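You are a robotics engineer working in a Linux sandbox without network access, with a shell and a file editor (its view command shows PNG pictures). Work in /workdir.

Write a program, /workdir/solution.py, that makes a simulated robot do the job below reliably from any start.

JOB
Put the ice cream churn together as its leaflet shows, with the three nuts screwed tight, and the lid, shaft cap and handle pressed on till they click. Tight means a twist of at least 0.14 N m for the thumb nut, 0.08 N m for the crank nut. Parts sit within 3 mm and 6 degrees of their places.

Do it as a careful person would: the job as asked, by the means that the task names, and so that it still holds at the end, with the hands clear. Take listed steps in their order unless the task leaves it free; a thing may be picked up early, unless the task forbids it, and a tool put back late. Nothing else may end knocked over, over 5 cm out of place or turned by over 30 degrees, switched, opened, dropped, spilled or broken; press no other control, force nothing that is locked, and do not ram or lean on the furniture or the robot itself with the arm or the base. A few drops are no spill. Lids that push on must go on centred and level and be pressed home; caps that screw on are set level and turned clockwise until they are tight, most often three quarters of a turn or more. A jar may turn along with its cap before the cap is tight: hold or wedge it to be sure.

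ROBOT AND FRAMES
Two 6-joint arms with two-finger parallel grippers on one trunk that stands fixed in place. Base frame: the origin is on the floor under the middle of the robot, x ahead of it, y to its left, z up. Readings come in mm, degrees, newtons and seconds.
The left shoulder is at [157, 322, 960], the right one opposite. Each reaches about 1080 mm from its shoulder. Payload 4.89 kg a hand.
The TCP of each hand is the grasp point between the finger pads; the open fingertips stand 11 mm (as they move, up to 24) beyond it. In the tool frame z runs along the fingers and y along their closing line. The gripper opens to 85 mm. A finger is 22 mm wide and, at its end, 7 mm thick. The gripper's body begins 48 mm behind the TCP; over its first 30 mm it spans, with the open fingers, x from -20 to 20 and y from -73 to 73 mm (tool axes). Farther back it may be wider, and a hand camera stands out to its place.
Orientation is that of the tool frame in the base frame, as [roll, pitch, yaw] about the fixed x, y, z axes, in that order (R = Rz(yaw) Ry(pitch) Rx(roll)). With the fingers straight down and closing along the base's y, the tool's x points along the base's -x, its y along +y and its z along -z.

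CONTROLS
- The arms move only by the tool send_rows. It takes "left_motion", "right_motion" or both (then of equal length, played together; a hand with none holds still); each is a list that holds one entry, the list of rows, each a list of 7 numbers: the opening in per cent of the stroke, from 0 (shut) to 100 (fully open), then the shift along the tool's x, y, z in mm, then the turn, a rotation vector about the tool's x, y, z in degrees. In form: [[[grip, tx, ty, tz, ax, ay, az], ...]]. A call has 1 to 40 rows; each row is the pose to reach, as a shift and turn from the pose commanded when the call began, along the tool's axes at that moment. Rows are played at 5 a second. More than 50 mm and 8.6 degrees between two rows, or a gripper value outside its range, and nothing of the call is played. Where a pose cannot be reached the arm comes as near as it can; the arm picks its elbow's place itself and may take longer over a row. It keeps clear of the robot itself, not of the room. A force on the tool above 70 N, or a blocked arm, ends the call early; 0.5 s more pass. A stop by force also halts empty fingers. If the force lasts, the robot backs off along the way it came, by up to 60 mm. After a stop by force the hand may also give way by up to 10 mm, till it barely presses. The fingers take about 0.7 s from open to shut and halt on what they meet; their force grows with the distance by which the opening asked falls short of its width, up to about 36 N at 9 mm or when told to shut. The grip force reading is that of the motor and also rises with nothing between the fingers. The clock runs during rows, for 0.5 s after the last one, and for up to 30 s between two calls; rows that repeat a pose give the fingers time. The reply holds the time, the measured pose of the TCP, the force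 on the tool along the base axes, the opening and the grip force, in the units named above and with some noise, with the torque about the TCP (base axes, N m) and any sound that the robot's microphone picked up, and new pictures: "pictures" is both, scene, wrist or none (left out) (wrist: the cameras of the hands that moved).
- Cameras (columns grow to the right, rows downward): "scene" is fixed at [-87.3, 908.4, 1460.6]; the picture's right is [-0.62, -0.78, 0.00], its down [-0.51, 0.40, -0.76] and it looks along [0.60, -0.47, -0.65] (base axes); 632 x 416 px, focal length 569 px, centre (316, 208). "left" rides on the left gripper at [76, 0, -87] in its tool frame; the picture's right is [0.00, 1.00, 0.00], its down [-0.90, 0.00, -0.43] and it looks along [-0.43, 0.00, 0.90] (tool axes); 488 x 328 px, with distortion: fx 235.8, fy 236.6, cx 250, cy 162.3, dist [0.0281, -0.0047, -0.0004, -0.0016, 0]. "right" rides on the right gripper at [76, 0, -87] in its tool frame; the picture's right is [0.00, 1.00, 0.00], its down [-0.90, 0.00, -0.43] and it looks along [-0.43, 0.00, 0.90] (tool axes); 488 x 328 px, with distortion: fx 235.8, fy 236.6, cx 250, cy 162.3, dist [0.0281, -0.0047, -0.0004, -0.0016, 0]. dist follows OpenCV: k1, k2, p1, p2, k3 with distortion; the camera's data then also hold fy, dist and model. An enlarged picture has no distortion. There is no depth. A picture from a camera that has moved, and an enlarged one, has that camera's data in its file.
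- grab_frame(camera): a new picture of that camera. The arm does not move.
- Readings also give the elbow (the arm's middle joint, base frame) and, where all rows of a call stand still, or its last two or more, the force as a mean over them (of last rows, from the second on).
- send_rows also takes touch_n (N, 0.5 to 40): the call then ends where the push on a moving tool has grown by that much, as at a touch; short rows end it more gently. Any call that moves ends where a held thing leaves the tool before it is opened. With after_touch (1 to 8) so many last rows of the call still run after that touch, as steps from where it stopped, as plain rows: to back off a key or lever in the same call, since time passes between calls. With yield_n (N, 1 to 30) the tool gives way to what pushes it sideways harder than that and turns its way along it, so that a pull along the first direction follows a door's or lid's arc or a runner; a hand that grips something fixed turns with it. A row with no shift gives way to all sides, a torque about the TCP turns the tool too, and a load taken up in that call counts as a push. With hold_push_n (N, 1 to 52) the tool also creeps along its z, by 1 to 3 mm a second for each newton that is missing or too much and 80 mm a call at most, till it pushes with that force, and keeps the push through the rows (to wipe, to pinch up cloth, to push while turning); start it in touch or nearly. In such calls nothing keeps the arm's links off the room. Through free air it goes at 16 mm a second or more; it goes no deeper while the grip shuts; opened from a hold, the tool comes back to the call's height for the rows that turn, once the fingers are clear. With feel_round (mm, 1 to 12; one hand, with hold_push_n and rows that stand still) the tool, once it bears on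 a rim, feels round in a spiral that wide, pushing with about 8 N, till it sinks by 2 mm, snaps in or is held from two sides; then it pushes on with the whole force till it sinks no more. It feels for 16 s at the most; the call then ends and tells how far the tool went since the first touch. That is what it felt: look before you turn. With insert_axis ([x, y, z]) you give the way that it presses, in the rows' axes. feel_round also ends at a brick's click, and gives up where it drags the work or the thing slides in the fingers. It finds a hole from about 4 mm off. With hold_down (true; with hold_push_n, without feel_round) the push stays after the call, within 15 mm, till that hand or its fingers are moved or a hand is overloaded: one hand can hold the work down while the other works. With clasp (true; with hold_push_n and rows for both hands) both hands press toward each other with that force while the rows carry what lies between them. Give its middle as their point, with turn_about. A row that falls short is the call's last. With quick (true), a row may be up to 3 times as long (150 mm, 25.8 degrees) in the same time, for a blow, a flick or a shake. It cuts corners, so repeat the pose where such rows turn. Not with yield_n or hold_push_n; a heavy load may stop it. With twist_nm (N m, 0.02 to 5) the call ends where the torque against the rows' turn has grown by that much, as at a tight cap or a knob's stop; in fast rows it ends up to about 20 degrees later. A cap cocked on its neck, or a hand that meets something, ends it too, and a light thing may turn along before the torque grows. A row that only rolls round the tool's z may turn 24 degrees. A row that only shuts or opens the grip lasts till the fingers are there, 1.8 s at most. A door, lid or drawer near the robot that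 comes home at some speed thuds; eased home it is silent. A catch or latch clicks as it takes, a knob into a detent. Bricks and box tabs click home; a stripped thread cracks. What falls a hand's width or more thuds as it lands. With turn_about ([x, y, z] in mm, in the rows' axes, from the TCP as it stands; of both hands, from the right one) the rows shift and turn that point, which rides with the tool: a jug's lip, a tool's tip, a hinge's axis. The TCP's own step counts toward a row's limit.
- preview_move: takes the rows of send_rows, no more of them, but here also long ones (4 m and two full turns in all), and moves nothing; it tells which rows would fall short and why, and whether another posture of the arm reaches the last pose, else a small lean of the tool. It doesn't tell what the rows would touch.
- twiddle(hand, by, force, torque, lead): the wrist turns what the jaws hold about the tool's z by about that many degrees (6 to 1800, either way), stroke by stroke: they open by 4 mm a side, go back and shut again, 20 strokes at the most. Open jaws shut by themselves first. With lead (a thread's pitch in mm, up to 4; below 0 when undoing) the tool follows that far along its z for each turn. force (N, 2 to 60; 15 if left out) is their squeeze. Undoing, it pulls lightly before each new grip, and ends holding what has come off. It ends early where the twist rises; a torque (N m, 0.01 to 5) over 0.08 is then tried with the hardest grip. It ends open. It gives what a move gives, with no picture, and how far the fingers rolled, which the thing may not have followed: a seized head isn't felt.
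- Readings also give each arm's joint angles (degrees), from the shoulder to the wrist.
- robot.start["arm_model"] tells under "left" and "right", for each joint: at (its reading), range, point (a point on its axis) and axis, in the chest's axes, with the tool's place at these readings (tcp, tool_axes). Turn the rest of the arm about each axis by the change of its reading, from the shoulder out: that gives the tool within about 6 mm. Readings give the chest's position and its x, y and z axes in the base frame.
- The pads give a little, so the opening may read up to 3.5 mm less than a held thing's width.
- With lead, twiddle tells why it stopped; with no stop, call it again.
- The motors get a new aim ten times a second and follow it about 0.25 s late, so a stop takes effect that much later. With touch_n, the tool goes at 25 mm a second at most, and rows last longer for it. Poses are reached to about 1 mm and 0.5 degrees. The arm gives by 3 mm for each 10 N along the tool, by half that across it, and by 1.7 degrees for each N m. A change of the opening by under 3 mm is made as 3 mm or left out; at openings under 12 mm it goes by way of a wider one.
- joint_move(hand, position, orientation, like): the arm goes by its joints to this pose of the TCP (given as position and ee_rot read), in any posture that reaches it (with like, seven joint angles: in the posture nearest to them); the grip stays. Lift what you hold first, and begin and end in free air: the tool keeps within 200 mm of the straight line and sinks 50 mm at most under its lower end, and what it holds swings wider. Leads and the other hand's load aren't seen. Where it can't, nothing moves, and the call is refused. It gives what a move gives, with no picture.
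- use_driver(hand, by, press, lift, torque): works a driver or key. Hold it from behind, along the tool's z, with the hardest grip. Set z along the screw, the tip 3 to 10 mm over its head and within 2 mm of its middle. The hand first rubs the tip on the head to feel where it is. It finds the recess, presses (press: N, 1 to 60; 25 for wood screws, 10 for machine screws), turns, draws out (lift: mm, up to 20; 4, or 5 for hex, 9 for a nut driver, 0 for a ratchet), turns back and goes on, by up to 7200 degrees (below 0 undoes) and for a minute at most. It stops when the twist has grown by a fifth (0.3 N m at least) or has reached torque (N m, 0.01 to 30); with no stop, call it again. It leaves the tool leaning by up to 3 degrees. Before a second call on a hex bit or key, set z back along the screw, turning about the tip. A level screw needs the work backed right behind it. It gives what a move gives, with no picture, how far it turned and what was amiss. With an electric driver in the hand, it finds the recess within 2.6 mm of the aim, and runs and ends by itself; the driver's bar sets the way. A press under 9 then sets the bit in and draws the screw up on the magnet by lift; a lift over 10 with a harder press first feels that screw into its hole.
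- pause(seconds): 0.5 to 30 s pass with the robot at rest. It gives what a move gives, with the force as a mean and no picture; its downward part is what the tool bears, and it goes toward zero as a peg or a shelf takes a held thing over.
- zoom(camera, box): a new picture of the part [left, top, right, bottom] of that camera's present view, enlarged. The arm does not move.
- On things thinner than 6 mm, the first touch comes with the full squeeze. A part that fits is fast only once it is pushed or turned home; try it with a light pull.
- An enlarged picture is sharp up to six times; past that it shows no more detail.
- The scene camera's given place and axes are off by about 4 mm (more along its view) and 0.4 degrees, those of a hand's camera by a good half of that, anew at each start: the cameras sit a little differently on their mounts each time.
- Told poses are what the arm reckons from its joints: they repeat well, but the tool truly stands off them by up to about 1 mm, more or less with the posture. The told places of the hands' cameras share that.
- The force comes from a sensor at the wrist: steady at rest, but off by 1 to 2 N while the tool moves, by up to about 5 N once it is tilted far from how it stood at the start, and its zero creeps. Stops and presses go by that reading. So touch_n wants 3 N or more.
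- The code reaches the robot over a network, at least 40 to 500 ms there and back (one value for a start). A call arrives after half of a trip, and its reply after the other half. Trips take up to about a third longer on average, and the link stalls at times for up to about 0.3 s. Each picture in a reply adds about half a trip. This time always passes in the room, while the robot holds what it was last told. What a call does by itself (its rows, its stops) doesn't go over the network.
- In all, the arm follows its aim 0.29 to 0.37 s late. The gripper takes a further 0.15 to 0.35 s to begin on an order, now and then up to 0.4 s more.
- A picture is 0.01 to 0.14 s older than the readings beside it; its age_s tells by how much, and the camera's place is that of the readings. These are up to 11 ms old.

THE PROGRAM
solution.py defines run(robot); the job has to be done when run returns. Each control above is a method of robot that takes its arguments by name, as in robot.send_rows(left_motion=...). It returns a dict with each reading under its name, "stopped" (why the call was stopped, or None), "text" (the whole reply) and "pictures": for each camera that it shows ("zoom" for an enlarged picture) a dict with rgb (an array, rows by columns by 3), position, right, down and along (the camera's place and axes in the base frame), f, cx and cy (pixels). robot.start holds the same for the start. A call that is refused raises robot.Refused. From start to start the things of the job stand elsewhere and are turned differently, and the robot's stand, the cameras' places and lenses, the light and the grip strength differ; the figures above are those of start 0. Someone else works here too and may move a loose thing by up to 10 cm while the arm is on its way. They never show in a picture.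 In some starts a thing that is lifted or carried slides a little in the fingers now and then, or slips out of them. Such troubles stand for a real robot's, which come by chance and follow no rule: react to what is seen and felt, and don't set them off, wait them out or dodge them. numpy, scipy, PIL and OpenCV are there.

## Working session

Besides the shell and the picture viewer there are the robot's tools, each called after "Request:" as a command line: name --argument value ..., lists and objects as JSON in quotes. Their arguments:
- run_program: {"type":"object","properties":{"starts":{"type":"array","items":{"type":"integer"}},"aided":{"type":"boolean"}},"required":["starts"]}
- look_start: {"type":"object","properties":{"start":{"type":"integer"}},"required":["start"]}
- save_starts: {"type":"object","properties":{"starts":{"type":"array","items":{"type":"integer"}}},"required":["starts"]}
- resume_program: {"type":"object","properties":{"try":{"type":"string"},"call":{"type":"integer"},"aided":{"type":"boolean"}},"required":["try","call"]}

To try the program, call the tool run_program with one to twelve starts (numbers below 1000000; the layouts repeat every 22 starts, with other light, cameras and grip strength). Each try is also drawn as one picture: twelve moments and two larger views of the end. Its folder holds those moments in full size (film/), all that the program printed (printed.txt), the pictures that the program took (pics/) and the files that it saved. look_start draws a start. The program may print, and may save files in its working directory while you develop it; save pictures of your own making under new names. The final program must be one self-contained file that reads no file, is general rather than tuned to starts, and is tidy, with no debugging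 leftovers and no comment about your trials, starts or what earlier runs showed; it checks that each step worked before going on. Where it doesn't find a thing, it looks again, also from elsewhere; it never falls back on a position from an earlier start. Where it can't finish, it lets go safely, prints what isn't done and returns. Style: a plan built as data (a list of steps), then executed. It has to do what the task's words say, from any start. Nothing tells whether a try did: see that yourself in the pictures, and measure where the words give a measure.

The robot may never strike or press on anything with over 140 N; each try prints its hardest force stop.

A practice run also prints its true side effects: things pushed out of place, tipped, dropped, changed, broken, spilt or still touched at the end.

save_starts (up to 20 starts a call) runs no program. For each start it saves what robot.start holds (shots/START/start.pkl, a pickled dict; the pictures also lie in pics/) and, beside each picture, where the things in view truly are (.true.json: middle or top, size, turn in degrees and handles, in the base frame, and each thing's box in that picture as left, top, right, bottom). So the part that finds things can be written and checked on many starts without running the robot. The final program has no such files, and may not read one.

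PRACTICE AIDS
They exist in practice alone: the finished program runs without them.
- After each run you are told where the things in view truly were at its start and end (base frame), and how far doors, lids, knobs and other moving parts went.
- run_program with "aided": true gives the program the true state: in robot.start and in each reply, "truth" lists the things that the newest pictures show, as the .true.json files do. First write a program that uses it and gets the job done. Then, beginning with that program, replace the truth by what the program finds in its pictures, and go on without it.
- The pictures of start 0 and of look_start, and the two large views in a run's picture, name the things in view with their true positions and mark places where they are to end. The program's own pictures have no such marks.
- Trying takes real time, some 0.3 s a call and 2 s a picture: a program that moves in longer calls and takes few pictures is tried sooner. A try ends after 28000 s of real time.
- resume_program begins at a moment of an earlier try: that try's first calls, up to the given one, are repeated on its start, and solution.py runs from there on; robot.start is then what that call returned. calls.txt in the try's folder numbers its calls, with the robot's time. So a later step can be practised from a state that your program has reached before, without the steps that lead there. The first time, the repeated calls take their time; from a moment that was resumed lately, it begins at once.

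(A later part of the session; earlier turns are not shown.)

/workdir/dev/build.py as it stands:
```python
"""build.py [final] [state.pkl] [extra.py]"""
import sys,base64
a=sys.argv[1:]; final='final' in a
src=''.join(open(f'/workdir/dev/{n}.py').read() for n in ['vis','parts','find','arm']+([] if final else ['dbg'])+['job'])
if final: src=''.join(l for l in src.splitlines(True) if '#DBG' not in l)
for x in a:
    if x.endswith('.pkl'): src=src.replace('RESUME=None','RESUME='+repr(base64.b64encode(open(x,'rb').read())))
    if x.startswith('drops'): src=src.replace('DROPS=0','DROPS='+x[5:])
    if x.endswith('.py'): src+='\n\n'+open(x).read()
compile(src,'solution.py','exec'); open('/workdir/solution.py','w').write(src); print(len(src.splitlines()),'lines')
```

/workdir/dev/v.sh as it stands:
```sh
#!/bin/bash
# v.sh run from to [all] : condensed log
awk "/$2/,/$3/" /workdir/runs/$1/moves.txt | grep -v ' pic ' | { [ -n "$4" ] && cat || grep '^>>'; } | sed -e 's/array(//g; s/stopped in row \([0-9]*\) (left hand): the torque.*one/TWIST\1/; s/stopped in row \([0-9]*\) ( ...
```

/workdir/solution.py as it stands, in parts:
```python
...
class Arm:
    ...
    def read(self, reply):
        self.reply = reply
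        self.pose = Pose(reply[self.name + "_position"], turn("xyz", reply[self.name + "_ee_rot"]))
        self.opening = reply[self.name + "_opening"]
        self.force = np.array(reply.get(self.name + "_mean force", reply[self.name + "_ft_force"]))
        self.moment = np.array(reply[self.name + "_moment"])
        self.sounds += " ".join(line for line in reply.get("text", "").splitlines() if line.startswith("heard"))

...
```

```bash
cd /workdir && python3 dev/build.py && python3 -c "import ast;ast.parse(open('solution.py').read())" && wc solution.py && cat dev/parts.py dev/find.py
```

```text
2126 lines
  2126  13299 110124 solution.py


# ---------------------------------------------------------------- the parts

def tub_shape():
    posts = [solid for x in (-76, 76)
             for solid in lathe((88, 7.9), (138, 7.9), (138, 3.9), (158.5, 3.9), (160, 2.9), at=(x, 0))]
    lugs = [block(60, 84, 9, 72.5, 88, yaw) for yaw in (0, 180)]
    return Shape([Solid(0, 99.8, 57.6, 62.8), Solid(12, 99.8, 50.8, 54.8, hollow=True), Solid(12, 21.5, 42.2),
                  Solid(12, 21.5, 38.5, hollow=True), *posts, *lugs], 180)


def dasher_shape():
    bars = ((26.1, 31.7, 0, 88), (4, 26.1, 1, 8), (4, 26.1, 40.6, 48), (4, 26.1, 80.6, 88))
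    return Shape([Solid(0, 132, 5.05), Solid(132, 147.6, 8.6, outline=hexagon()),
                  Solid(147.6, 149.2, 8.6, 6.2, outline=hexagon()),
                  *[block(x0, x1, 2.05, z0, z1, yaw) for yaw in (0, 120, 240) for x0, x1, z0, z1 in bars]], 120)


def bridge_shape():
    holes = [Solid(0, 9.4, r, at=(x, 0), hollow=True) for x, r in ((-76, 4.5), (0, 5.5), (76, 4.5))]
    pin = lathe((9.4, 4.45), (50.1, 4.45), (50.1, 2.75), (58.1, 2.75), (59.5, 1.9), at=(35, 0))
    return Shape([block(-89, 89, 17.05, 0, 9.4), *holes, *pin], 360)


def small_gear_shape():
    return Shape([Solid(0, 9.9, 1, outline=cogs(10, [(9.55, 2.25), (12.65, 1.55), (14.7, 0.7)])),
                  Solid(9.9, 25.9, 9.45), Solid(25.9, 38.3, 15, outline=hexagon()),
                  Solid(38.3, 39.9, 15, 12.45, outline=hexagon()), Solid(0, 39.9, 4.75, hollow=True)], 180)


def crank_shape():
    return Shape([Solid(0, 13.9, 14), block(11.5, 60, 6.9, 0, 8), Solid(0, 13.9, 15.6, outline=hexagon(30), hollow=True),
                  *lathe((0, 9.9), (8.7, 9.9), (8.7, 4), (25.9, 4), (26.8, 3), at=(66, 0))], 360)


SHAPES = {
    "tub": tub_shape(),
    "canister": Shape([Solid(0, 107.8, 35.9), Solid(4, 107.8, 32.9, hollow=True)]),
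    "dasher": dasher_shape(),
    "lid": Shape([*lathe((0, 39.85), (10.6, 39.85), (10.6, 12.9), (22.7, 12.9)), Solid(0, 22.7, 5.6, hollow=True)]),
    "bridge": bridge_shape(),
    "thumb nut": Shape([Solid(0, 13.8, 10.27), Solid(0, 13.8, 4.35, hollow=True)]),
    "large gear": Shape([Solid(0, 9.9, 1, outline=cogs(18, [(19.6, 2.25), (22.45, 1.65), (24.7, 0.7)])),
                         Solid(0, 9.9, 9, outline=hexagon(30), hollow=True)], 60),
    "shaft cap": Shape(lathe((0, 9.96), (10.6, 9.96), (13.75, 7.03))),
    "small gear": small_gear_shape(),
    "crank": crank_shape(),
    "crank nut": Shape(lathe((0, 10.93), (10.9, 10.93), (15.9, 5.92))),
    "handle": Shape([*lathe((0, 9.95), (19.9, 13), (29.9, 13), (36.8, 7.92)), Solid(0, 18, 4.2, hollow=True)]),
}

# Tint against the table's (see hues), and the range of brightness against the surroundings.
STEEL = (-0.11, -0.01)
LOOKS = {
    "tub": ((-0.44, -0.26), (-3, 1)), "bridge": ((-1.0, -0.01), (-3, 1)), "lid": ((0.33, 0.5), (-3, 1)),
    "large gear": ((-0.29, -0.7), (-1, 1)), "small gear": ((0.49, -0.4), (-3, 1)), "handle": ((-0.35, -0.31), (-1, 1)),
    "thumb nut": ((-0.27, -0.46), (-3, 1)), "canister": (STEEL, (-3, 1)), "dasher": (STEEL, (-0.5, 2)),
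    "shaft cap": ((-0.09, 0.035), (-3, -0.3)), "crank": (STEEL, (-0.6, 2)), "crank nut": (STEEL, (-0.35, 2)),
}

# The ways that a part can rest on the table, the usual one first, as (tilt, turn about its own axis).
RESTS = {
    "tub": [(0, 0)], "canister": [(0, 0), (90, 0), (180, 0)], "dasher": [(0, 0), (90, 180)],
    "lid": [(0, 0), (180, 0)], "bridge": [(0, 0), (90, 90), (90, -90), (107, 90), (107, -90)],
    "thumb nut": [(0, 0), (90, 0)], "large gear": [(0, 0), (90, 10)], "shaft cap": [(0, 0), (90, 0), (180, 0)],
    "small gear": [(0, 0), (102, 18), (102, 90), (180, 0)], "crank": [(0, 0), (169, 0), (98, 90), (98, -90)],
    "crank nut": [(0, 0), (90, 0), (180, 0), (135, 0)], "handle": [(81.3, 0), (0, 0), (180, 0)],
}


ALL_ROUND = tuple(range(0, 360, 15))


class Grip(NamedTuple):
    """Where the fingers close on a part."""
    height: float  # of the middle of the contact, over the part's foot
    depth: float  # how far the fingertips pass that middle
    width: float
    lines: tuple = ALL_ROUND  # the bearings of the closing line in the part's frame
    along: float = 0.0  # from the part's axis, along its x
    aside: float = 0.0  # from the part's axis, along the closing line


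# The first grip of a part serves to mount it, the others to move it or to set it upright.
GRIPS = {
    "tub": [Grip(92, 8, 8, (60, 90, 120, 240, 270, 300), aside=58.5)],
    "canister": [Grip(99, 9, 71.8), Grip(54, 9, 71.8), Grip(9, 9, 71.8)],
    "dasher": [Grip(122, 10, 10), Grip(108, 6, 10)],
    "lid": [Grip(18, 5.5, 25.8), Grip(5.3, 4, 79.7)],
    "bridge": [Grip(6, 4, 34, (90, 270)), Grip(36, 5, 8.9, along=35)],
    "thumb nut": [Grip(10, 3.5, 20.5), Grip(7, 5, 20.5)],
    "large gear": [Grip(6, 4, 48.7, tuple(range(10, 360, 20)))],
    "shaft cap": [Grip(7, 4.5, 19.9)],
    "small gear": [Grip(32, 5, 15, tuple(range(30, 360, 60))), Grip(22, 5, 18.9)],
    "crank": [Grip(8, 5.5, 28, (90, 270, 75, 105, 255, 285)), Grip(4.4, 3, 19.8, (90, 270), 66), Grip(20, 4, 8, along=66)],
    "crank nut": [Grip(7, 4, 21.9)],
    "handle": [Grip(25, 8, 26)],
}


class Part:
    """One thing of the kit: its model and what is known of its place."""

    def __init__(self, name):
        self.name, self.kind = name, name.replace("first ", "").replace("second ", "")
        self.shape, self.grips, (self.tint, self.shade) = SHAPES[self.kind], GRIPS[self.kind], LOOKS[self.kind]
        self.grip = self.grips[0]
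        self.rests = [self.resting(turn("y", tilt) @ turn("z", spin)) for tilt, spin in RESTS[self.kind]]
        self.pose, self.mounted = None, False
        self.astray = True  # whether it has to be looked for

    def resting(self, R):
        """The pose with these axes that stands on the origin, centred."""
        corners = self.shape.corners @ R.T
        middle = (corners.min(0) + corners.max(0)) / 2
        return Pose([-middle[0], -middle[1], -corners[:, 2].min()], R)

    @property
    def middle(self):
        return self.pose(self.shape.centre)

# ---------------------------------------------------------------- finding things

TABLE_Z = 740.0
TABLE = Shape([block(-300, 300, 380, 0, 18)], 180)
LEAFLET = Shape([block(0, 3, 210, 0, 304)], 360)
LEAFLET_ON_TABLE = Pose([90, 0, 0], turn("y", 30))


def plain_view(picture, mount=None):
    """A View of any picture, with the lens's distortion taken out."""
    if "dist" in picture:
        lens = np.array([[picture["f"], 0, picture["cx"] - 0.5], [0, picture["fy"], picture["cy"] - 0.5], [0, 0, 1]])
        ideal = lens.copy()
        ideal[1, 1] = picture["f"]
        picture = dict(picture, rgb=cv2.undistort(np.asarray(picture["rgb"]), lens, np.array(picture["dist"]), None, ideal))
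    return View(picture, mount)


def hues(tone):
    """Green over red, blue over green and brightness, all as logarithms."""
    return tone[..., 1] - tone[..., 0], tone[..., 2] - tone[..., 1], tone.mean(-1)


def find_table(views):
    """The table top's pose: its middle, with x pointing away from the robot."""
    step = 8.0
    x, y = np.meshgrid(np.arange(-200, 1700, step), np.arange(-1200, 1500, step), indexing="ij")
    grid = np.stack([x, y, np.full_like(x, TABLE_Z)], -1)
    votes = np.zeros(x.shape, np.float32)
    for view in views:
        pixels = view.project(grid)
        green, blue, light = hues(view.sample(view.tone, pixels))
        top = (green > 0.03) & (green - blue > 0.07) & (green < 0.42) & (blue < 0.09) & (light > 4.4)
        wood = (green < -0.17) & (blue < -0.2) & (light > 4.0)
        votes += view.within(pixels) * (top - 0.7 * wood)
    best = (-np.inf, None)
    middle = ((votes.shape[1] - 1) / 2, (votes.shape[0] - 1) / 2)
    for yaw in np.arange(-90, 90, 1.5):
        spin = cv2.getRotationMatrix2D(middle, -yaw, 1.0)
        sums = cv2.boxFilter(cv2.warpAffine(votes, spin, votes.shape[::-1]), -1, (95, 75))
        if sums.max() > best[0]:
            row, column = np.unravel_index(sums.argmax(), sums.shape)
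            column, row = cv2.invertAffineTransform(spin) @ [column, row, 1]
            best = (sums.max(), upright([x[0, 0] + row * step, y[0, 0] + column * step, TABLE_Z], yaw))
    return best[1]


def table_hue(views, table):
    """The hues of the bare table top."""
    front = table(np.array([[(x, y, 0.0) for x in range(-280, 60, 12)] for y in range(-360, 361, 12)]))
    found = [np.stack(hues(view.sample(view.tone, pixels)), -1)[view.within(pixels)]
             for view in views for pixels in [view.project(front)]]
    return np.median(np.vstack(found), 0)


def likeness(view, tint, hue):
    """For each pixel, from 0 to 1, how well it has this tint against the table's hue."""
    if tint not in view.maps:
        green, blue, _ = hues(view.tone)
        green, blue, strength = green - hue[0], blue - hue[1], np.hypot(*tint)
        share = (green * tint[0] + blue * tint[1]) / strength ** 2
        aside = (green * tint[1] - blue * tint[0]) / strength
        near = np.exp(-0.5 * (aside / (0.03 + 0.12 * strength * np.abs(share))) ** 2)
        view.maps[tint] = (np.interp(share, (0.3, 0.65, 1.7, 2.4), (0, 1, 1, 0)) * near).astype(np.float32)
    return view.maps[tint]


def hidden_by(view, things):
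    """A mask of the pixels that the things or the view's blockers cover."""
    mask = np.zeros((view.height, view.width), np.uint8)
    for shape, pose in (*view.blockers, *things):
        mask |= view.cover(shape, pose)
    return cv2.dilate(mask, np.ones((5, 5), np.uint8))


def hidden_from(eye, point, things):
    return any(shape.hides(pose.inv()(point[None]), pose.inv()(eye))[0] for shape, pose in things)


def best_views(views, point, others, count):
    """The views that show the point, the sharpest first, from different places where there is a choice."""
    ranked = []
    for view in views:
        if view.within(view.project(point), 12) and not hidden_from(view.camera.p, point, (*view.blockers, *others)):
            ranked.append((view.scale(point) * (1.5 - 0.5 * view.within(view.project(point), 50)), view))
    ranked = [view for _, view in sorted(ranked, key=lambda pair: pair[0])]
    twins = [sum(np.linalg.norm(view.camera.p - other.camera.p) < 20 for other in ranked[:k])
             for k, view in enumerate(ranked)]
    return [ranked[k] for k in np.argsort(twins, kind="stable")[:count]]


def colour_match(part, pose, views, hue, others):
    """How well the part's tint fills its outline in the views and stays inside it, from 0 to 1."""
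    inner, outer, shades = [], [], []
    for view in views:
        cover, free = view.cover(part.shape, pose), hidden_by(view, others) == 0
        band = 2 * int(np.clip(5 / view.scale(pose.p), 3, 20)) + 1
        inside = (cover > 0) & free
        around = (cv2.dilate(cover, np.ones((band, band), np.uint8)) > cv2.dilate(cover, np.ones((3, 3)))) & free
        if inside.sum() > 20 and around.sum() > 20:
            like, light = likeness(view, part.tint, hue), view.tone.mean(-1)
            inner.append(like[inside].mean())
            outer.append(like[around].mean())
            shades.append(light[inside].mean() - np.median(light[around]))
    if not inner:
        return 0.0
    fitting = part.shade[0] < np.mean(shades) < part.shade[1]
    return float(np.clip(1.5 * (np.mean(inner) - np.mean(outer)), 0, 1)) * (1.0 if fitting else 0.5)


def candidates(part, rest, views, table, hue, others, count):
    """Places on the table where the views show the part's tint."""
    corners, step = rest(part.shape.corners), 3.0
    extent = np.ptp(corners, axis=0)
    x, y = np.meshgrid(np.arange(-305, 305, step), np.arange(-385, 385, step), indexing="ij")
    grid = table(np.stack([x, y, np.full_like(x, min(corners[:, 2].min() + 0.5 * extent[2], corners[:, 2].mean()))], -1))
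    votes, seen = np.zeros(x.shape, np.float32), np.full(x.shape, 0.7, np.float32)
    for view in views:
        pixels, free = view.project(grid), 1 - hidden_by(view, others).astype(np.float32)
        if part.tint[0] < 0 and part.tint[1] < -0.1:  # the wooden floor has such a tint too
            free *= view.cover(TABLE, table.shifted(-18 * UP))
        usable = view.within(pixels) * view.sample(free, pixels)
        votes += usable * view.sample(likeness(view, part.tint, hue), pixels)
        seen += usable
    votes = cv2.GaussianBlur(votes / seen, (0, 0), 0.3 * np.sqrt(extent[0] * extent[1]) / step)
    places, least = [], max(0.06, 0.25 * votes.max())
    while len(places) < count and votes.max() > least:
        peak = np.unravel_index(votes.argmax(), votes.shape)
        places.append(table([x[peak], y[peak], 0]))
        votes[np.hypot(x - x[peak], y - y[peak]) < 8 + 0.5 * extent[:2].max()] = 0
    return places


def turns_of(part, rest, step):
    """The yaws to try for a part that rests this way, so that its far end moves by about step mm."""
    period = part.shape.period if abs(rest.R[2, 2]) > 0.999 else 360
    reach = np.linalg.norm(rest(part.shape.corners)[:, :2], axis=1).max()
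    return np.linspace(0, period, max(1, int(np.radians(period) * reach / step + 0.5)), endpoint=False)


def examine(part, rest, place, views, hue, others, riders):
    """The part's best pose near a place on the table, and a score from 0 to 1. riders: things in the part's frame."""
    shape = part.shape
    views = best_views(views, place + UP * rest(shape.centre)[2], others, 3)
    if not views:
        return None, 0.0
    step = float(np.clip(shape.size / 14, 2, 5))
    poses = [upright(place, yaw) @ rest for yaw in turns_of(part, rest, 2 * step)]
    pose, _ = search(shape, poses, views[:2], disc_of(6 + 0.3 * shape.size, step), 1.5 * step)
    others = others + [(rider, pose @ seat) for rider, seat in riders]
    pose, quality = fit(shape, pose, views, (9, 9, 2, 0.01, 0.01, 9 if len(poses) > 1 else 0.01), others, (5, 3))
    return pose, np.sqrt(quality * colour_match(part, pose, views, hue, others))


def find_part(part, views, table, hue, others, riders):
    """The likeliest pose in the views of a part in its usual rest, and its score. riders: what is mounted on it."""
    best, seats = (None, 0.0), [part.pose.inv() @ rider.pose for rider in riders]
    beacons = [(rider, seat) for rider, seat in zip(riders, seats) if rider.kind in ("lid", "bridge")]
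    riders = [(rider.shape, seat) for rider, seat in zip(riders, seats)]
    for beacon, seat in (*beacons, (part, part.rests[0])):
        for place in candidates(beacon, seat, views, table, hue, others, 6 if beacon is part else 1):
            best = max(best, examine(part, part.rests[0], place, views, hue, others, riders), key=lambda found: found[1])
            if best[1] > 0.8:
                return best
    return best


def guesses(part, views, table, hue, others):
    """Poses of the part on the table, resting in any of its ways, the likeliest first."""
    found = [examine(part, rest, place, views, hue, others, ())
             for rest in part.rests for place in candidates(part, rest, views, table, hue, others, 4)]
    return [pose for pose, score in sorted(found, key=lambda pair: -pair[1]) if score > 0.3]


def perches(part, tub, views, hue, others, count):
    """Points in and on the tub where the views show the part's tint."""
    step, alike = 4.0, [(shape, pose) for shape, pose in others if shape is part.shape]
    grid = tub(np.stack(np.meshgrid(*[np.arange(-110, 111, step)] * 2, np.arange(14, 220, step)), -1))
    rows, votes, seen = grid.reshape(len(grid), -1, 3), 0.0, 0.7
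    for view in views:
        pixels, free = view.project(rows), 1 - hidden_by(view, alike).astype(np.float32)
        usable = view.within(pixels) * view.sample(free, pixels)
        votes, seen = votes + usable * view.sample(likeness(view, part.tint, hue), pixels), seen + usable
    votes, points = gaussian_filter((votes / seen).reshape(grid.shape[:3]), 0.4 * part.shape.size / step), []
    while len(points) < count and votes.max() > 0.03:
        points.append(grid[np.unravel_index(votes.argmax(), votes.shape)])
        votes[np.linalg.norm(grid - points[-1], axis=-1) < 8 + part.shape.size] = 0
    return points


def all_attitudes(shape, step):
    """Axes for the shape in every direction, about step degrees apart."""
    spins = np.arange(0, shape.period, step * shape.size / np.linalg.norm(shape.corners[:, :2], axis=1).max())
    return [turn("z", yaw) @ turn("y", tilt) @ turn("z", spin) for tilt in np.linspace(0, 180, int(180 / step) + 1)
            for yaw in np.linspace(0, 360, int(360 * np.sin(np.radians(tilt)) / step) + 1, endpoint=False)
            for spin in (spins if len(spins) else [0])]


def attitude(part, middle, views, hue, others):
    """The pose of a part that lies anyhow with its middle near a point, from close views; and its score."""
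    shape, best = part.shape, (None, 0.0)
    step = float(np.clip(shape.size / 12, 1.5, 5))
    disc = disc_of(4 + 0.25 * shape.size, step)
    lying = [upright([*middle[:2], TABLE_Z], yaw) @ rest for rest in part.rests for yaw in turns_of(part, rest, 1.5 * step)
             if abs(TABLE_Z + rest(shape.centre)[2] - middle[2]) < 6 + 0.5 * shape.size]
    leaning = (Pose(middle - R @ shape.centre, R) for R in all_attitudes(shape, 18))
    for poses, shifts in ((lying, disc), (leaning, np.vstack([disc + UP * step * k for k in range(-3, 4)]))):
        found = sorted((search(shape, [pose], views, shifts, 1.5 * step) for pose in poses), key=lambda pair: -pair[1])
        for pose, _ in found[:12]:
            pose, quality = fit(shape, pose, views, (6, 6, 6, 8, 8, 8), others, (12, 8, 5, 3, 2))
            score = quality * (0.7 + 0.3 * colour_match(part, pose, views, hue, others))
            note("   attitude", quality, score, pose(shape.centre), pose.tilt)  #DBG
            if pose(shape.corners)[:, 2].min() > TABLE_Z - 3:
                best = max(best, (pose, score), key=lambda pair: pair[1])
        if best[1] > 0.65:
            break
    return best


def find_leaflet(views, table):
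    poses = [table @ upright([0, 0, 0], yaw) @ LEAFLET_ON_TABLE for yaw in (-3, -1.5, 0, 1.5, 3)]
    shifts = np.array([(x, y, 0.0) for x in range(-45, 46, 3) for y in range(-90, 91, 3)]) @ table.R.T
    pose, _ = search(LEAFLET, poses, views, shifts, 4)
    return fit(LEAFLET, pose, views, (9, 9, 0.1, 0.01, 0.01, 2))
```

Request:
run_program --starts '[15,2,0,7]' --aided true

```text
start 15: the program crashed; ended at 728 s after 383 calls; force stops 0; side effects: none; picture: runs/018_start15/film.png
truly, at the start (base frame, mm): churn tub middle [807.0, 16.0, 820.0], turned 149.0 degrees; churn canister middle [925.0, 106.0, 794.0], turned -142.0 degrees; churn dasher middle [1016.0, 185.0, 814.0], turned -118.0 degrees; gear bridge middle [826.0, 248.0, 770.0], turned -142.0 degrees; large gear middle [900.0, 417.0, 745.0], turned 164.0 degrees; small gear middle [555.0, -86.0, 760.0], turned -155.0 degrees; churn crank middle [654.0, -176.0, 753.0], turned -96.0 degrees; canister lid middle [975.0, 308.0, 751.0], turned -139.0 degrees; thumb nut middle [630.0, 114.0, 747.0], turned 151.0 degrees; thumb nut middle [690.0, 144.0, 747.0], turned -114.0 degrees; shaft cap middle [884.0, 193.0, 747.0], turned 104.0 degrees; crank nut middle [699.0, 94.0, 748.0], turned 40.0 degrees; crank handle middle [634.0, -81.0, 752.0], turned -92.0 degrees; churn leaflet middle [984.0, -114.0, 873.0], turned -135.0 degrees
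truly, at the end (base frame, mm): churn tub middle [755.0, 1.0, 820.0], turned 148.0 degrees; churn canister middle [755.0, 1.0, 806.0], turned -144.0 degrees; churn dasher middle [751.0, 5.0, 830.0], turned -135.0 degrees; gear bridge middle [755.0, 0.0, 908.0], turned 148.0 degrees; large gear middle [900.0, 417.0, 745.0], turned 164.0 degrees; small gear middle [555.0, -86.0, 760.0], turned -155.0 degrees; churn crank middle [654.0, -176.0, 753.0], turned -96.0 degrees; canister lid middle [755.0, 1.0, 864.0], turned -171.0 degrees; thumb nut middle [819.0, -39.0, 895.0], turned 135.0 degrees; thumb nut middle [690.0, 41.0, 895.0], turned -129.0 degrees; shaft cap middle [884.0, 193.0, 747.0], turned 104.0 degrees; crank nut middle [699.0, 94.0, 748.0], turned 40.0 degrees; crank handle middle [634.0, -81.0, 752.0], turned -92.0 degrees; churn leaflet middle [984.0, -114.0, 873.0], turned -135.0 degrees; carton leaflet middle [1143.0, -273.0, 873.0], turned 45.0 degrees
the work is out of reach
the tub cannot be moved to a better place
the tub cannot be moved to a better place
the tub cannot be moved to a better place
the tub cannot be moved to a better place
the tub cannot be moved to a better place
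the tub cannot be moved to a better place
the tub cannot be moved to a better place
the tub cannot be moved to a better place
Traceback (most recent call last):
  File "solution.py", line 2123, in run
    fitter.mount(step)
    ~~~~~~~~~~~~^^^^^^
  File "solution.py", line 2066, in mount
    raise Trouble(f"the {part.name} could not be mounted")
<run_path>.Trouble: the large gear could not be mounted

start 2: the program crashed; ended at 701 s after 523 calls; force stops 0; side effects: none; picture: runs/018_start2/film.png
truly, at the start (base frame, mm): churn tub middle [637.0, -73.0, 820.0], turned 132.0 degrees; churn canister middle [967.0, -11.0, 794.0], turned 55.0 degrees; churn dasher middle [810.0, 69.0, 814.0], turned 158.0 degrees; gear bridge middle [433.0, 41.0, 770.0], turned -147.0 degrees; large gear middle [613.0, 99.0, 745.0], turned -43.0 degrees; small gear middle [512.0, 1.0, 760.0], turned -38.0 degrees; churn crank middle [502.0, -174.0, 753.0], turned -20.0 degrees; canister lid middle [744.0, 180.0, 751.0], turned 73.0 degrees; thumb nut middle [553.0, 140.0, 747.0], turned -119.0 degrees; thumb nut middle [804.0, 262.0, 747.0], turned 112.0 degrees; shaft cap middle [578.0, 56.0, 747.0], turned 95.0 degrees; crank nut middle [449.0, -280.0, 748.0], turned 57.0 degrees; crank handle middle [696.0, 80.0, 752.0], turned 122.0 degrees; churn leaflet middle [790.0, -220.0, 873.0], turned -133.0 degrees
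truly, at the end (base frame, mm): churn tub middle [637.0, -73.0, 820.0], turned 132.0 degrees; churn canister middle [967.0, -11.0, 794.0], turned 55.0 degrees; churn dasher middle [810.0, 69.0, 814.0], turned 158.0 degrees; gear bridge middle [433.0, 41.0, 770.0], turned -147.0 degrees; large gear middle [613.0, 99.0, 745.0], turned -43.0 degrees; small gear middle [512.0, 1.0, 760.0], turned -38.0 degrees; churn crank middle [502.0, -174.0, 753.0], turned -20.0 degrees; canister lid middle [744.0, 180.0, 751.0], turned 73.0 degrees; thumb nut middle [553.0, 140.0, 747.0], turned -119.0 degrees; thumb nut middle [804.0, 262.0, 747.0], turned 112.0 degrees; shaft cap middle [578.0, 56.0, 747.0], turned 95.0 degrees; crank nut middle [449.0, -280.0, 748.0], turned 57.0 degrees; crank handle middle [696.0, 80.0, 752.0], turned 122.0 degrees; churn leaflet middle [790.0, -220.0, 873.0], turned -133.0 degrees
the canister is nowhere to be seen
the canister is nowhere to be seen
the canister is nowhere to be seen
the canister is nowhere to be seen
the canister is nowhere to be seen
the canister is nowhere to be seen
the canister is nowhere to be seen
the canister is nowhere to be seen
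Traceback (most recent call last):
  File "solution.py", line 2123, in run
    fitter.mount(step)
    ~~~~~~~~~~~~^^^^^^
  File "solution.py", line 2066, in mount
    raise Trouble(f"the {part.name} could not be mounted")
<run_path>.Trouble: the canister could not be mounted

start 0: the program crashed; ended at 1954 s after 920 calls; force stops 0; side effects: none; picture: runs/018_start0/film.png
truly, at the start (base frame, mm): churn tub middle [596.0, 285.0, 820.0], turned -115.0 degrees; churn canister middle [602.0, 532.0, 794.0], turned 4.0 degrees; churn dasher middle [705.0, 643.0, 814.0], turned 12.0 degrees; gear bridge middle [426.0, 439.0, 770.0], turned -105.0 degrees; large gear middle [491.0, 603.0, 745.0], turned -76.0 degrees; small gear middle [522.0, 443.0, 760.0], turned -133.0 degrees; churn crank middle [405.0, 94.0, 753.0], turned -148.0 degrees; canister lid middle [482.0, 711.0, 751.0], turned 81.0 degrees; thumb nut middle [675.0, 739.0, 747.0], turned 8.0 degrees; thumb nut middle [582.0, 416.0, 747.0], turned 84.0 degrees; shaft cap middle [376.0, 713.0, 747.0], turned -59.0 degrees; crank nut middle [558.0, 118.0, 748.0], turned 1.0 degrees; crank handle middle [463.0, 212.0, 752.0], turned -45.0 degrees
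truly, at the end (base frame, mm): churn tub middle [595.0, 283.0, 820.0], turned -117.0 degrees; churn canister middle [596.0, 283.0, 806.0], turned -26.0 degrees; churn dasher middle [593.0, 277.0, 830.0], turned -18.0 degrees; gear bridge middle [595.0, 284.0, 908.0], turned -117.0 degrees; large gear middle [596.0, 283.0, 893.0], turned -82.0 degrees; small gear middle [579.0, 252.0, 908.0], turned 144.0 degrees; churn crank middle [582.0, 284.0, 926.0], turned 84.0 degrees; canister lid middle [596.0, 283.0, 864.0], turned 34.0 degrees; thumb nut middle [561.0, 215.0, 895.0], turned -40.0 degrees; thumb nut middle [630.0, 351.0, 895.0], turned 78.0 degrees; shaft cap middle [595.0, 284.0, 905.0], turned -121.0 degrees; crank nut middle [579.0, 252.0, 937.0], turned 16.0 degrees; crank handle middle [621.0, 318.0, 900.0], turned 89.0 degrees; churn leaflet middle [806.0, 385.0, 873.0], turned -90.0 degrees
the handle met nothing at its seat
the handle is not under the fingertips
the tub cannot be moved to a better place
the tub cannot be moved to a better place
the tub cannot be moved to a better place
the tub cannot be moved to a better place
the tub cannot be moved to a better place
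the tub cannot be moved to a better place
Traceback (most recent call last):
  File "solution.py", line 2123, in run
    fitter.mount(step)
    ~~~~~~~~~~~~^^^^^^
  File "solution.py", line 2066, in mount
    raise Trouble(f"the {part.name} could not be mounted")
<run_path>.Trouble: the handle could not be mounted

start 7: the program ran to its end; ended at 1166 s after 717 calls; force stops 0; side effects: none; picture: runs/018_start7/film.png
truly, at the start (base frame, mm): churn tub middle [676.0, -8.0, 820.0], turned -134.0 degrees; churn canister middle [823.0, 81.0, 794.0], turned -141.0 degrees; churn dasher middle [981.0, 111.0, 814.0], turned 157.0 degrees; gear bridge middle [484.0, 54.0, 770.0], turned -135.0 degrees; large gear middle [603.0, -136.0, 745.0], turned 165.0 degrees; small gear middle [537.0, -100.0, 760.0], turned 178.0 degrees; churn crank middle [759.0, -69.0, 753.0], turned -140.0 degrees; canister lid middle [727.0, 282.0, 751.0], turned -143.0 degrees; thumb nut middle [766.0, 127.0, 747.0], turned 109.0 degrees; thumb nut middle [718.0, 141.0, 747.0], turned -98.0 degrees; shaft cap middle [792.0, 356.0, 747.0], turned 27.0 degrees; crank nut middle [572.0, 28.0, 748.0], turned 90.0 degrees; crank handle middle [397.0, -127.0, 752.0], turned 177.0 degrees; churn leaflet middle [843.0, -185.0, 873.0], turned -135.0 degrees
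truly, at the end (base frame, mm): churn tub middle [675.0, -11.0, 820.0], turned -131.0 degrees; churn canister middle [676.0, -11.0, 806.0], turned -143.0 degrees; churn dasher middle [682.0, -9.0, 830.0], turned 107.0 degrees; gear bridge middle [675.0, -11.0, 908.0], turned -131.0 degrees; large gear middle [675.0, -11.0, 893.0], turned 95.0 degrees; small gear middle [652.0, -37.0, 908.0], turned -138.0 degrees; churn crank middle [621.0, -30.0, 926.0], turned 167.0 degrees; canister lid middle [676.0, -11.0, 864.0], turned -171.0 degrees; thumb nut middle [625.0, -69.0, 895.0], turned 96.0 degrees; thumb nut middle [725.0, 46.0, 895.0], turned -116.0 degrees; shaft cap middle [675.0, -11.0, 905.0], turned -42.0 degrees; crank nut middle [652.0, -37.0, 937.0], turned 79.0 degrees; crank handle middle [587.0, -23.0, 939.0], turned -45.0 degrees; churn leaflet middle [843.0, -185.0, 873.0], turned -135.0 degrees
the crank does not go onto its seat
the crank does not go onto its seat
the tub has moved
```

```bash
cd /workdir && W=220 dev/v.sh 018_start15 '===== second' 'TROUBLE the tub cannot' | head -60; echo; W=220 dev/v.sh 018_start2 '===== start' 'TROUBLE' | head -90
```

```text
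===== second thumb nut call 281 real 1078 cpu 86
measure second thumb nut 0.54 [631.41 113.08 740.99] moved [-0.84 -0.12 -0.46] 0.00 TRUE[630, 114, 747] y151 t0 z740.0
colour 1.00
take second thumb nut 20.40 [ 0.56 -0.02 0.57] 0 TRUE[631, 114, 747] y150 t0 z740.0
hold second thumb nut (0.25, [-0.02, -0.23, -0.12]), [ 0.05, -0.02, -0. ])) (0.62, [ 0.92, -0.2 , 0.62]), [-0.1 , 0.51, -0. ]))
bring 0.86 [-0.33 -0.24 -0.04] 0.00 TRUE[754, 2, 820] y147 t0 z740.0
hold second thumb nut (0.66, [-0.14, 0.04, 0.14]), [-0.15, -0.15, -0. ])) (0.61, [-0.17, -0.03, 0.2 ]), [-0.02, -0.15, 0. ]))
insert second thumb nut 0 4 0.29 [-0.9 -0.6 1. ] TRUE[818, -39, 902] y141 t0 z895.0
sweep -165 165 7.30
stroke 6.15 [-0.4 -0.4 2.6] [ 0.13 -0.04 0. ] None
stroke 6.15 [-0.8 -0.31 0.07] [ 0.1 -0.09 0. ] None
stroke 5.01 [-0.8 0.1 -0.2] [ 0.01 -0.09 0.02] None
stroke 5.01 [-1.15 0.22 0.23] [ 0.01 -0.15 -0.01] None
stroke 3.86 [-1.6 0.2 0.3] [ 0.06 -0.14 0.02] None
stroke 3.86 [-0.71 -0.37 -0.03] [ 0.2 -0.12 -0.03] None
stroke 2.72 [-1.6 0.2 -0.1] [ 0.03 -0.16 0.01] None
stroke 2.72 [-0.53 -0.01 -0.34] [ 0.01 -0.13 0. ] None
stroke 1.57 [-0.4 0.6 -0.4] [-0.04 -0.18 -0.04] None
stroke 1.57 [-0.85 0.15 -0.22] [ 0.01 -0.16 0.01] None
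stroke 0.90 [-0.6 0. 0.4] [ 0. -0.08 0.01] None
stroke 0.42 [-1.7 -0.7 0. ] [ 0.1 -0.22 0. ] None
stroke 0.42 [-1.07 0.24 -0.36] [-0.03 -0.13 0.01] None
stroke -0.18 [-0.73 -0.05 0.52] [ 0.07 -0.15 -0.07] TWIST32
tighten -11.10 [-1.3 -0.4 0.6] [ 0.02 -0.12 0.17] 0.00 0.06
tighten -12.70 [-1.1 0.2 0.4] [ 0.01 -0.13 0.18] 0.00 0.12
tighten -13.90 [-0.8 0. -0.2] [ 0. -0.07 0.15] 0.00 0.17
tighten -15.70 [-1.3 -0.4 -0.6] [ 0.11 -0.13 0.15] 0.00 0.17
tighten -17.10 [-1.7 -0.3 0.3] [ 0.14 -0.25 0.1 ] 0.00 0.17
tighten -18.60 [-1.4 0. 0.9] [ 0.04 -0.09 0.11] 0.00 0.17
tighten -20.30 [-1.6 0.2 -0.5] [-0.02 -0.2 0.13] 0.00 0.17
tighten -21.60 [-1.3 -0.3 -0.1] [ 0.01 -0.11 0.13] 0.00 0.17
tighten -23.10 [-1.4 0.1 -0.6] [ 0.01 -0.17 0.07] 0.00 0.17
tighten -24.90 [-1.5 0. -0.1] [-0.05 -0.12 0.08] 0.00 0.17
tighten -26.30 [-0.7 0.3 -0.4] [-0.01 -0.09 0.08] 0.00 0.17
tighten -27.70 [-1.6 -0.6 -0.3] [ 0.12 -0.24 0.04] 0.00 0.17
tighten -29.20 [-1. -0.4 -0.4] [ 0.12 -0.18 0.05] 0.00 0.17
tighten -30.80 [-1. 0.5 0.2] [-0.06 -0.07 0.03] 0.00 0.17
tighten -32.30 [-0.9 0.2 0. ] [ 0.02 -0.07 0. ] 0.00 0.17
tighten -33.80 [-0.5 0.3 0.6] [ 0. -0.03 0.01] 0.00 0.17
tighten -35.30 [-0.8 0.3 -0.4] [-0.02 -0.12 0.02] 0.00 0.17
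tighten -36.90 [-1.1 -0.6 -0.3] [ 0.08 -0.09 -0.01] 0.00 0.17
tighten -38.50 [-1.7 0. -0.1] [-0.04 -0.16 -0.07] 0.00 0.17
tighten -39.90 [-1. 0.3 -0.3] [-0.07 -0.08 0.01] 0.00 0.17
tighten -41.28 [-1.3 0.3 0.4] [ 0.01 -0.1 0.08] 0.00 0.17
tighten -42.48 [-1.2 -0.1 0.9] [ 0.07 -0.07 0.14] 0.00 0.17
tighten -43.88 [-0.8 -0.3 0.3] [ 0.03 -0.17 0.2 ] 0.00 0.17
tighten -45.48 [-1.3 -0.2 0.1] [ 0.02 -0.16 0.24] 0.00 0.19
TROUBLE the work is out of reach
measure tub 0.85 [755.49 0.28 740.31] 148.15 0.01 moved [ 0.23 -1.1 -0.02] 0.92 TRUE[755, 1, 820] y148 t0 z740.0
measure second thumb nut 0.87 [819.8 -39.71 888.87] 1.02 0.12 moved [-0.25 0.1 0.75] 0.00 TRUE[819, -39, 895] y137 t0 z888.0
offset second thumb nut 0.87 [-0.25 0.1 0.75] 0.12
sweep -165 165 0.75
stroke 0.75 [-1.12 0.66 0.21] [-0.09 -0.08 -0.03] TWIST2
tighten 163.61 [-2. -2.4 0.5] [ 0.01 -0.1 0.14] -0.01 0.05
tighten 162.38 [-2.5 -2.4 -0.4] [-0.06 -0.12 0.16] -0.01 0.11
tighten 160.58 [-2. -0.1 -0.3] [ 0. -0.22 0.13] -0.01 0.15
tighten 159.28 [-1.4 -0.6 0.1] [ 0.09 -0.09 0.13] -0.01 0.15
tighten 157.37 [-1.6 -0.4 0. ] [ 0.01 -0.13 0.11] -0.01 0.15
tighten 155.94 [-1.8 0. 0.4] [ 0.06 -0.14 0.09] -0.01 0.15
tighten 154.64 [-1.1 -0.1 0.3] [ 0.02 -0.12 0.11] -0.01 0.15

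===== start call 1 real 0 cpu 1
furniture [679.39 -90.02 739.87] -44.82 [ 80.57 -16.87 -0. ] 12
pick_out tub 0.90 [640.59 -76.09 740.58] 132.77 0.00 TRUE[637, -73, 820] y132 t0 z740.0
pick_out bridge 0.84 [436.39 36.45 739.42] -146.32 0.00 TRUE[433, 41, 770] y-147 t0 z740.0
pick_out lid 0.91 [746.72 177.2 739.27] -0.00 0.00 TRUE[744, 180, 751] y73 t0 z740.0
pick_out large gear 0.87 [616.89 97.51 739.83] 20.92 0.00 TRUE[613, 99, 745] y-43 t0 z740.0
pick_out small gear 0.79 [514.51 -2.43 739.3 ] 120.02 0.00 TRUE[512, 1, 760] y-38 t0 z740.0
pick_out handle 0.49 [685.89 87.12 749.27] -43.35 81.30 TRUE[696, 80, 752] y122 t82 z732.0
pick_out first thumb nut 0.90 [556.29 135.53 739.85] -0.00 0.00 TRUE[553, 140, 747] y-119 t0 z740.0
pick_out second thumb nut 0.78 [807.32 260.14 739.03] -0.00 0.00 TRUE[553, 140, 747] y-119 t0 z740.0
pick_out canister 0.42 [968.93 -14.65 739.97] TRUE[967, -11, 794] y55 t0 z740.0
pick_out dasher 0.77 [810.83 61.66 740.97] 71.92 0.00 TRUE[810, 69, 814] y158 t0 z740.0
pick_out shaft cap 0.80 [581.38 52.76 740.42] -0.00 0.00 TRUE[578, 56, 747] y95 t0 z740.0
pick_out crank 0.81 [ 477.1 -166.43 740.77] -19.74 0.00 TRUE[502, -174, 753] y-20 t0 z740.0
pick_out crank nut 0.25 [1037.05 -105.49 739.96] TRUE[449, -280, 748] y57 t0 z740.0
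pick_out canister 0.42 [968.93 -14.65 739.97] TRUE[967, -11, 794] y55 t0 z740.0
pick_out crank nut 0.25 [1037.05 -105.49 739.96] TRUE[449, -280, 748] y57 t0 z740.0
calibrate 5 [ 0.07 -2.07 -1. ] [ 0.17 -0.15 0.16] [637.1 -74.44 739.99] 132.59 0.13 0.84
furniture [674.74 -89.27 739.56] -44.98 [ 82.58 -15.15 0. ] 24
review bridge 0.93 [432.87 39.01 740. ] TRUE[433, 41, 770] y-147 t0 z740.0
review lid 0.97 [744.34 178.37 738.91] TRUE[744, 180, 751] y73 t0 z740.0
review large gear 0.81 [614.6 98.26 739.81] TRUE[613, 99, 745] y-43 t0 z740.0
review small gear 0.80 [512.1 -1.17 739.22] TRUE[512, 1, 760] y-38 t0 z740.0
review handle 0.46 [683.44 89.51 749.23] TRUE[696, 80, 752] y122 t82 z732.0
pick_out handle 0.85 [709.16 91.11 749.17] -138.07 81.30 TRUE[696, 80, 752] y122 t82 z732.0
review first thumb nut 0.95 [553.06 138.05 739.74] TRUE[553, 140, 747] y-119 t0 z740.0
review second thumb nut 0.87 [805.32 261.23 738.94] TRUE[804, 262, 747] y112 t0 z740.0
review dasher 0.83 [807.85 62.48 741.3 ] TRUE[810, 69, 814] y158 t0 z740.0
review shaft cap 0.87 [577.71 55.09 740.36] TRUE[578, 56, 747] y95 t0 z740.0
review crank 0.75 [ 472.72 -164.17 740.99] TRUE[502, -174, 753] y-20 t0 z740.0
===== canister call 42 real 72 cpu 15
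review tub 0.92 [637.28 -75.08 739.9 ] TRUE[637, -73, 820] y132 t0 z740.0
review bridge 0.96 [433.09 38.62 740.3 ] TRUE[433, 41, 770] y-147 t0 z740.0
review lid 0.96 [743.62 178.41 738.84] TRUE[744, 180, 751] y73 t0 z740.0
review large gear 0.92 [612.85 97.66 739.82] TRUE[613, 99, 745] y-43 t0 z740.0
review small gear 0.84 [511.78 -0.81 739.32] TRUE[512, 1, 760] y-38 t0 z740.0
review handle 0.87 [708.86 91.31 749.06] TRUE[696, 80, 752] y122 t82 z732.0
review first thumb nut 0.94 [552.85 137.45 739.73] TRUE[553, 140, 747] y-119 t0 z740.0
review second thumb nut 0.79 [804.2 261.3 738.85] TRUE[804, 262, 747] y112 t0 z740.0
review dasher 0.81 [807.5 62.18 741.85] TRUE[810, 69, 814] y158 t0 z740.0
review shaft cap 0.90 [577.89 54.63 740.42] TRUE[578, 56, 747] y95 t0 z740.0
review crank 0.81 [ 472.93 -164.36 741.2 ] TRUE[502, -174, 753] y-20 t0 z740.0
scrutinise canister 0.00 0 None None TRUE[967, -11, 794] y55 t0 z740.0
scrutinise canister 0.00 0 None None TRUE[967, -11, 794] y55 t0 z740.0
attitude 0.26 0.18 [ 749.13 -120.72 832.17] 72.86
attitude 0.28 0.20 [ 754.3 -129.57 841.64] 109.04
attitude 0.24 0.17 [ 739.79 -134.9 857.38] 107.62
attitude 0.28 0.20 [ 749.19 -130.78 842.29] 53.69
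attitude 0.26 0.20 [ 749.97 -136.63 833.3 ] 124.92
attitude 0.22 0.16 [ 739.93 -134.44 851.41] 89.18
attitude 0.26 0.18 [ 755.19 -129.48 856.16] 53.60
attitude 0.25 0.17 [ 744.88 -130.4 851.44] 107.79
attitude 0.29 0.20 [ 750.96 -134.65 835.02] 144.35
attitude 0.26 0.19 [ 753.47 -130.62 840.71] 71.46
attitude 0.23 0.16 [ 744.85 -130.39 860.97] 126.23
attitude 0.28 0.20 [ 753.3 -135.35 832.47] 125.98
scrutinise canister 0.20 3 [ 750.96 -134.65 835.02] 144.35 TRUE[967, -11, 794] y55 t0 z740.0
attitude 0.24 0.17 [ 685.09 -185.35 827.97] 72.09
attitude 0.27 0.19 [ 679.57 -190.11 853.17] 71.06
attitude 0.26 0.19 [ 688.23 -195.14 842.2 ] 107.07
attitude 0.24 0.17 [ 688.66 -195.14 842.02] 73.14
attitude 0.24 0.17 [ 684.49 -200.14 841.27] 125.82
attitude 0.26 0.18 [ 673.16 -179.56 841.55] 54.84
attitude 0.19 0.13 [ 685.05 -184.89 828.31] 107.57
attitude 0.22 0.16 [ 668.76 -214.02 846.92] 106.42
attitude 0.18 0.13 [ 663.87 -189.82 856.42] 90.99
attitude 0.23 0.16 [ 679.56 -199.37 826.86] 54.07
attitude 0.28 0.20 [ 684.01 -206.13 837.17] 160.49
attitude 0.27 0.19 [ 678.57 -200.13 848.24] 54.77
scrutinise canister 0.20 3 [ 684.01 -206.13 837.17] 160.49 TRUE[967, -11, 794] y55 t0 z740.0
attitude 0.27 0.19 [786.82 -97.03 835.15] 107.13
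attitude 0.29 0.24 [803.62 -76.36 843.5 ] 124.53
attitude 0.27 0.23 [798.54 -70.87 848.65] 55.38
attitude 0.26 0.19 [786.86 -97.21 834.71] 73.14
attitude 0.27 0.19 [783.61 -97.45 837.97] 124.67
attitude 0.20 0.14 [796.93 -96.79 821.89] 146.25
attitude 0.26 0.21 [798.3 -75.69 851.19] 107.54
attitude 0.24 0.17 [802.14 -71.69 844.12] 128.10
attitude 0.23 0.16 [792.81 -77.72 828.96] 53.15
attitude 0.24 0.18 [801.47 -86.37 818.91] 144.47
attitude 0.18 0.13 [802.67 -82.13 829.99] 144.08
attitude 0.26 0.20 [797.98 -75.85 851.08] 72.31
scrutinise canister 0.24 3 [803.62 -76.36 843.5 ] 124.53 TRUE[967, -11, 794] y55 t0 z740.0
review tub 0.90 [636.86 -74.27 740.14] TRUE[637, -73, 820] y132 t0 z740.0
review bridge 0.89 [432.79 39.4 740.48] TRUE[433, 41, 770] y-147 t0 z740.0
review lid 0.96 [744.31 178.21 738.68] TRUE[744, 180, 751] y73 t0 z740.0
review large gear 0.93 [612.08 98.34 739.96] TRUE[613, 99, 745] y-43 t0 z740.0
review small gear 0.85 [511.34 -0.05 739.57] TRUE[512, 1, 760] y-38 t0 z740.0
review handle 0.88 [709.02 91.19 749.03] TRUE[696, 80, 752] y122 t82 z732.0
review first thumb nut 0.96 [552.89 138.19 739.62] TRUE[553, 140, 747] y-119 t0 z740.0
```

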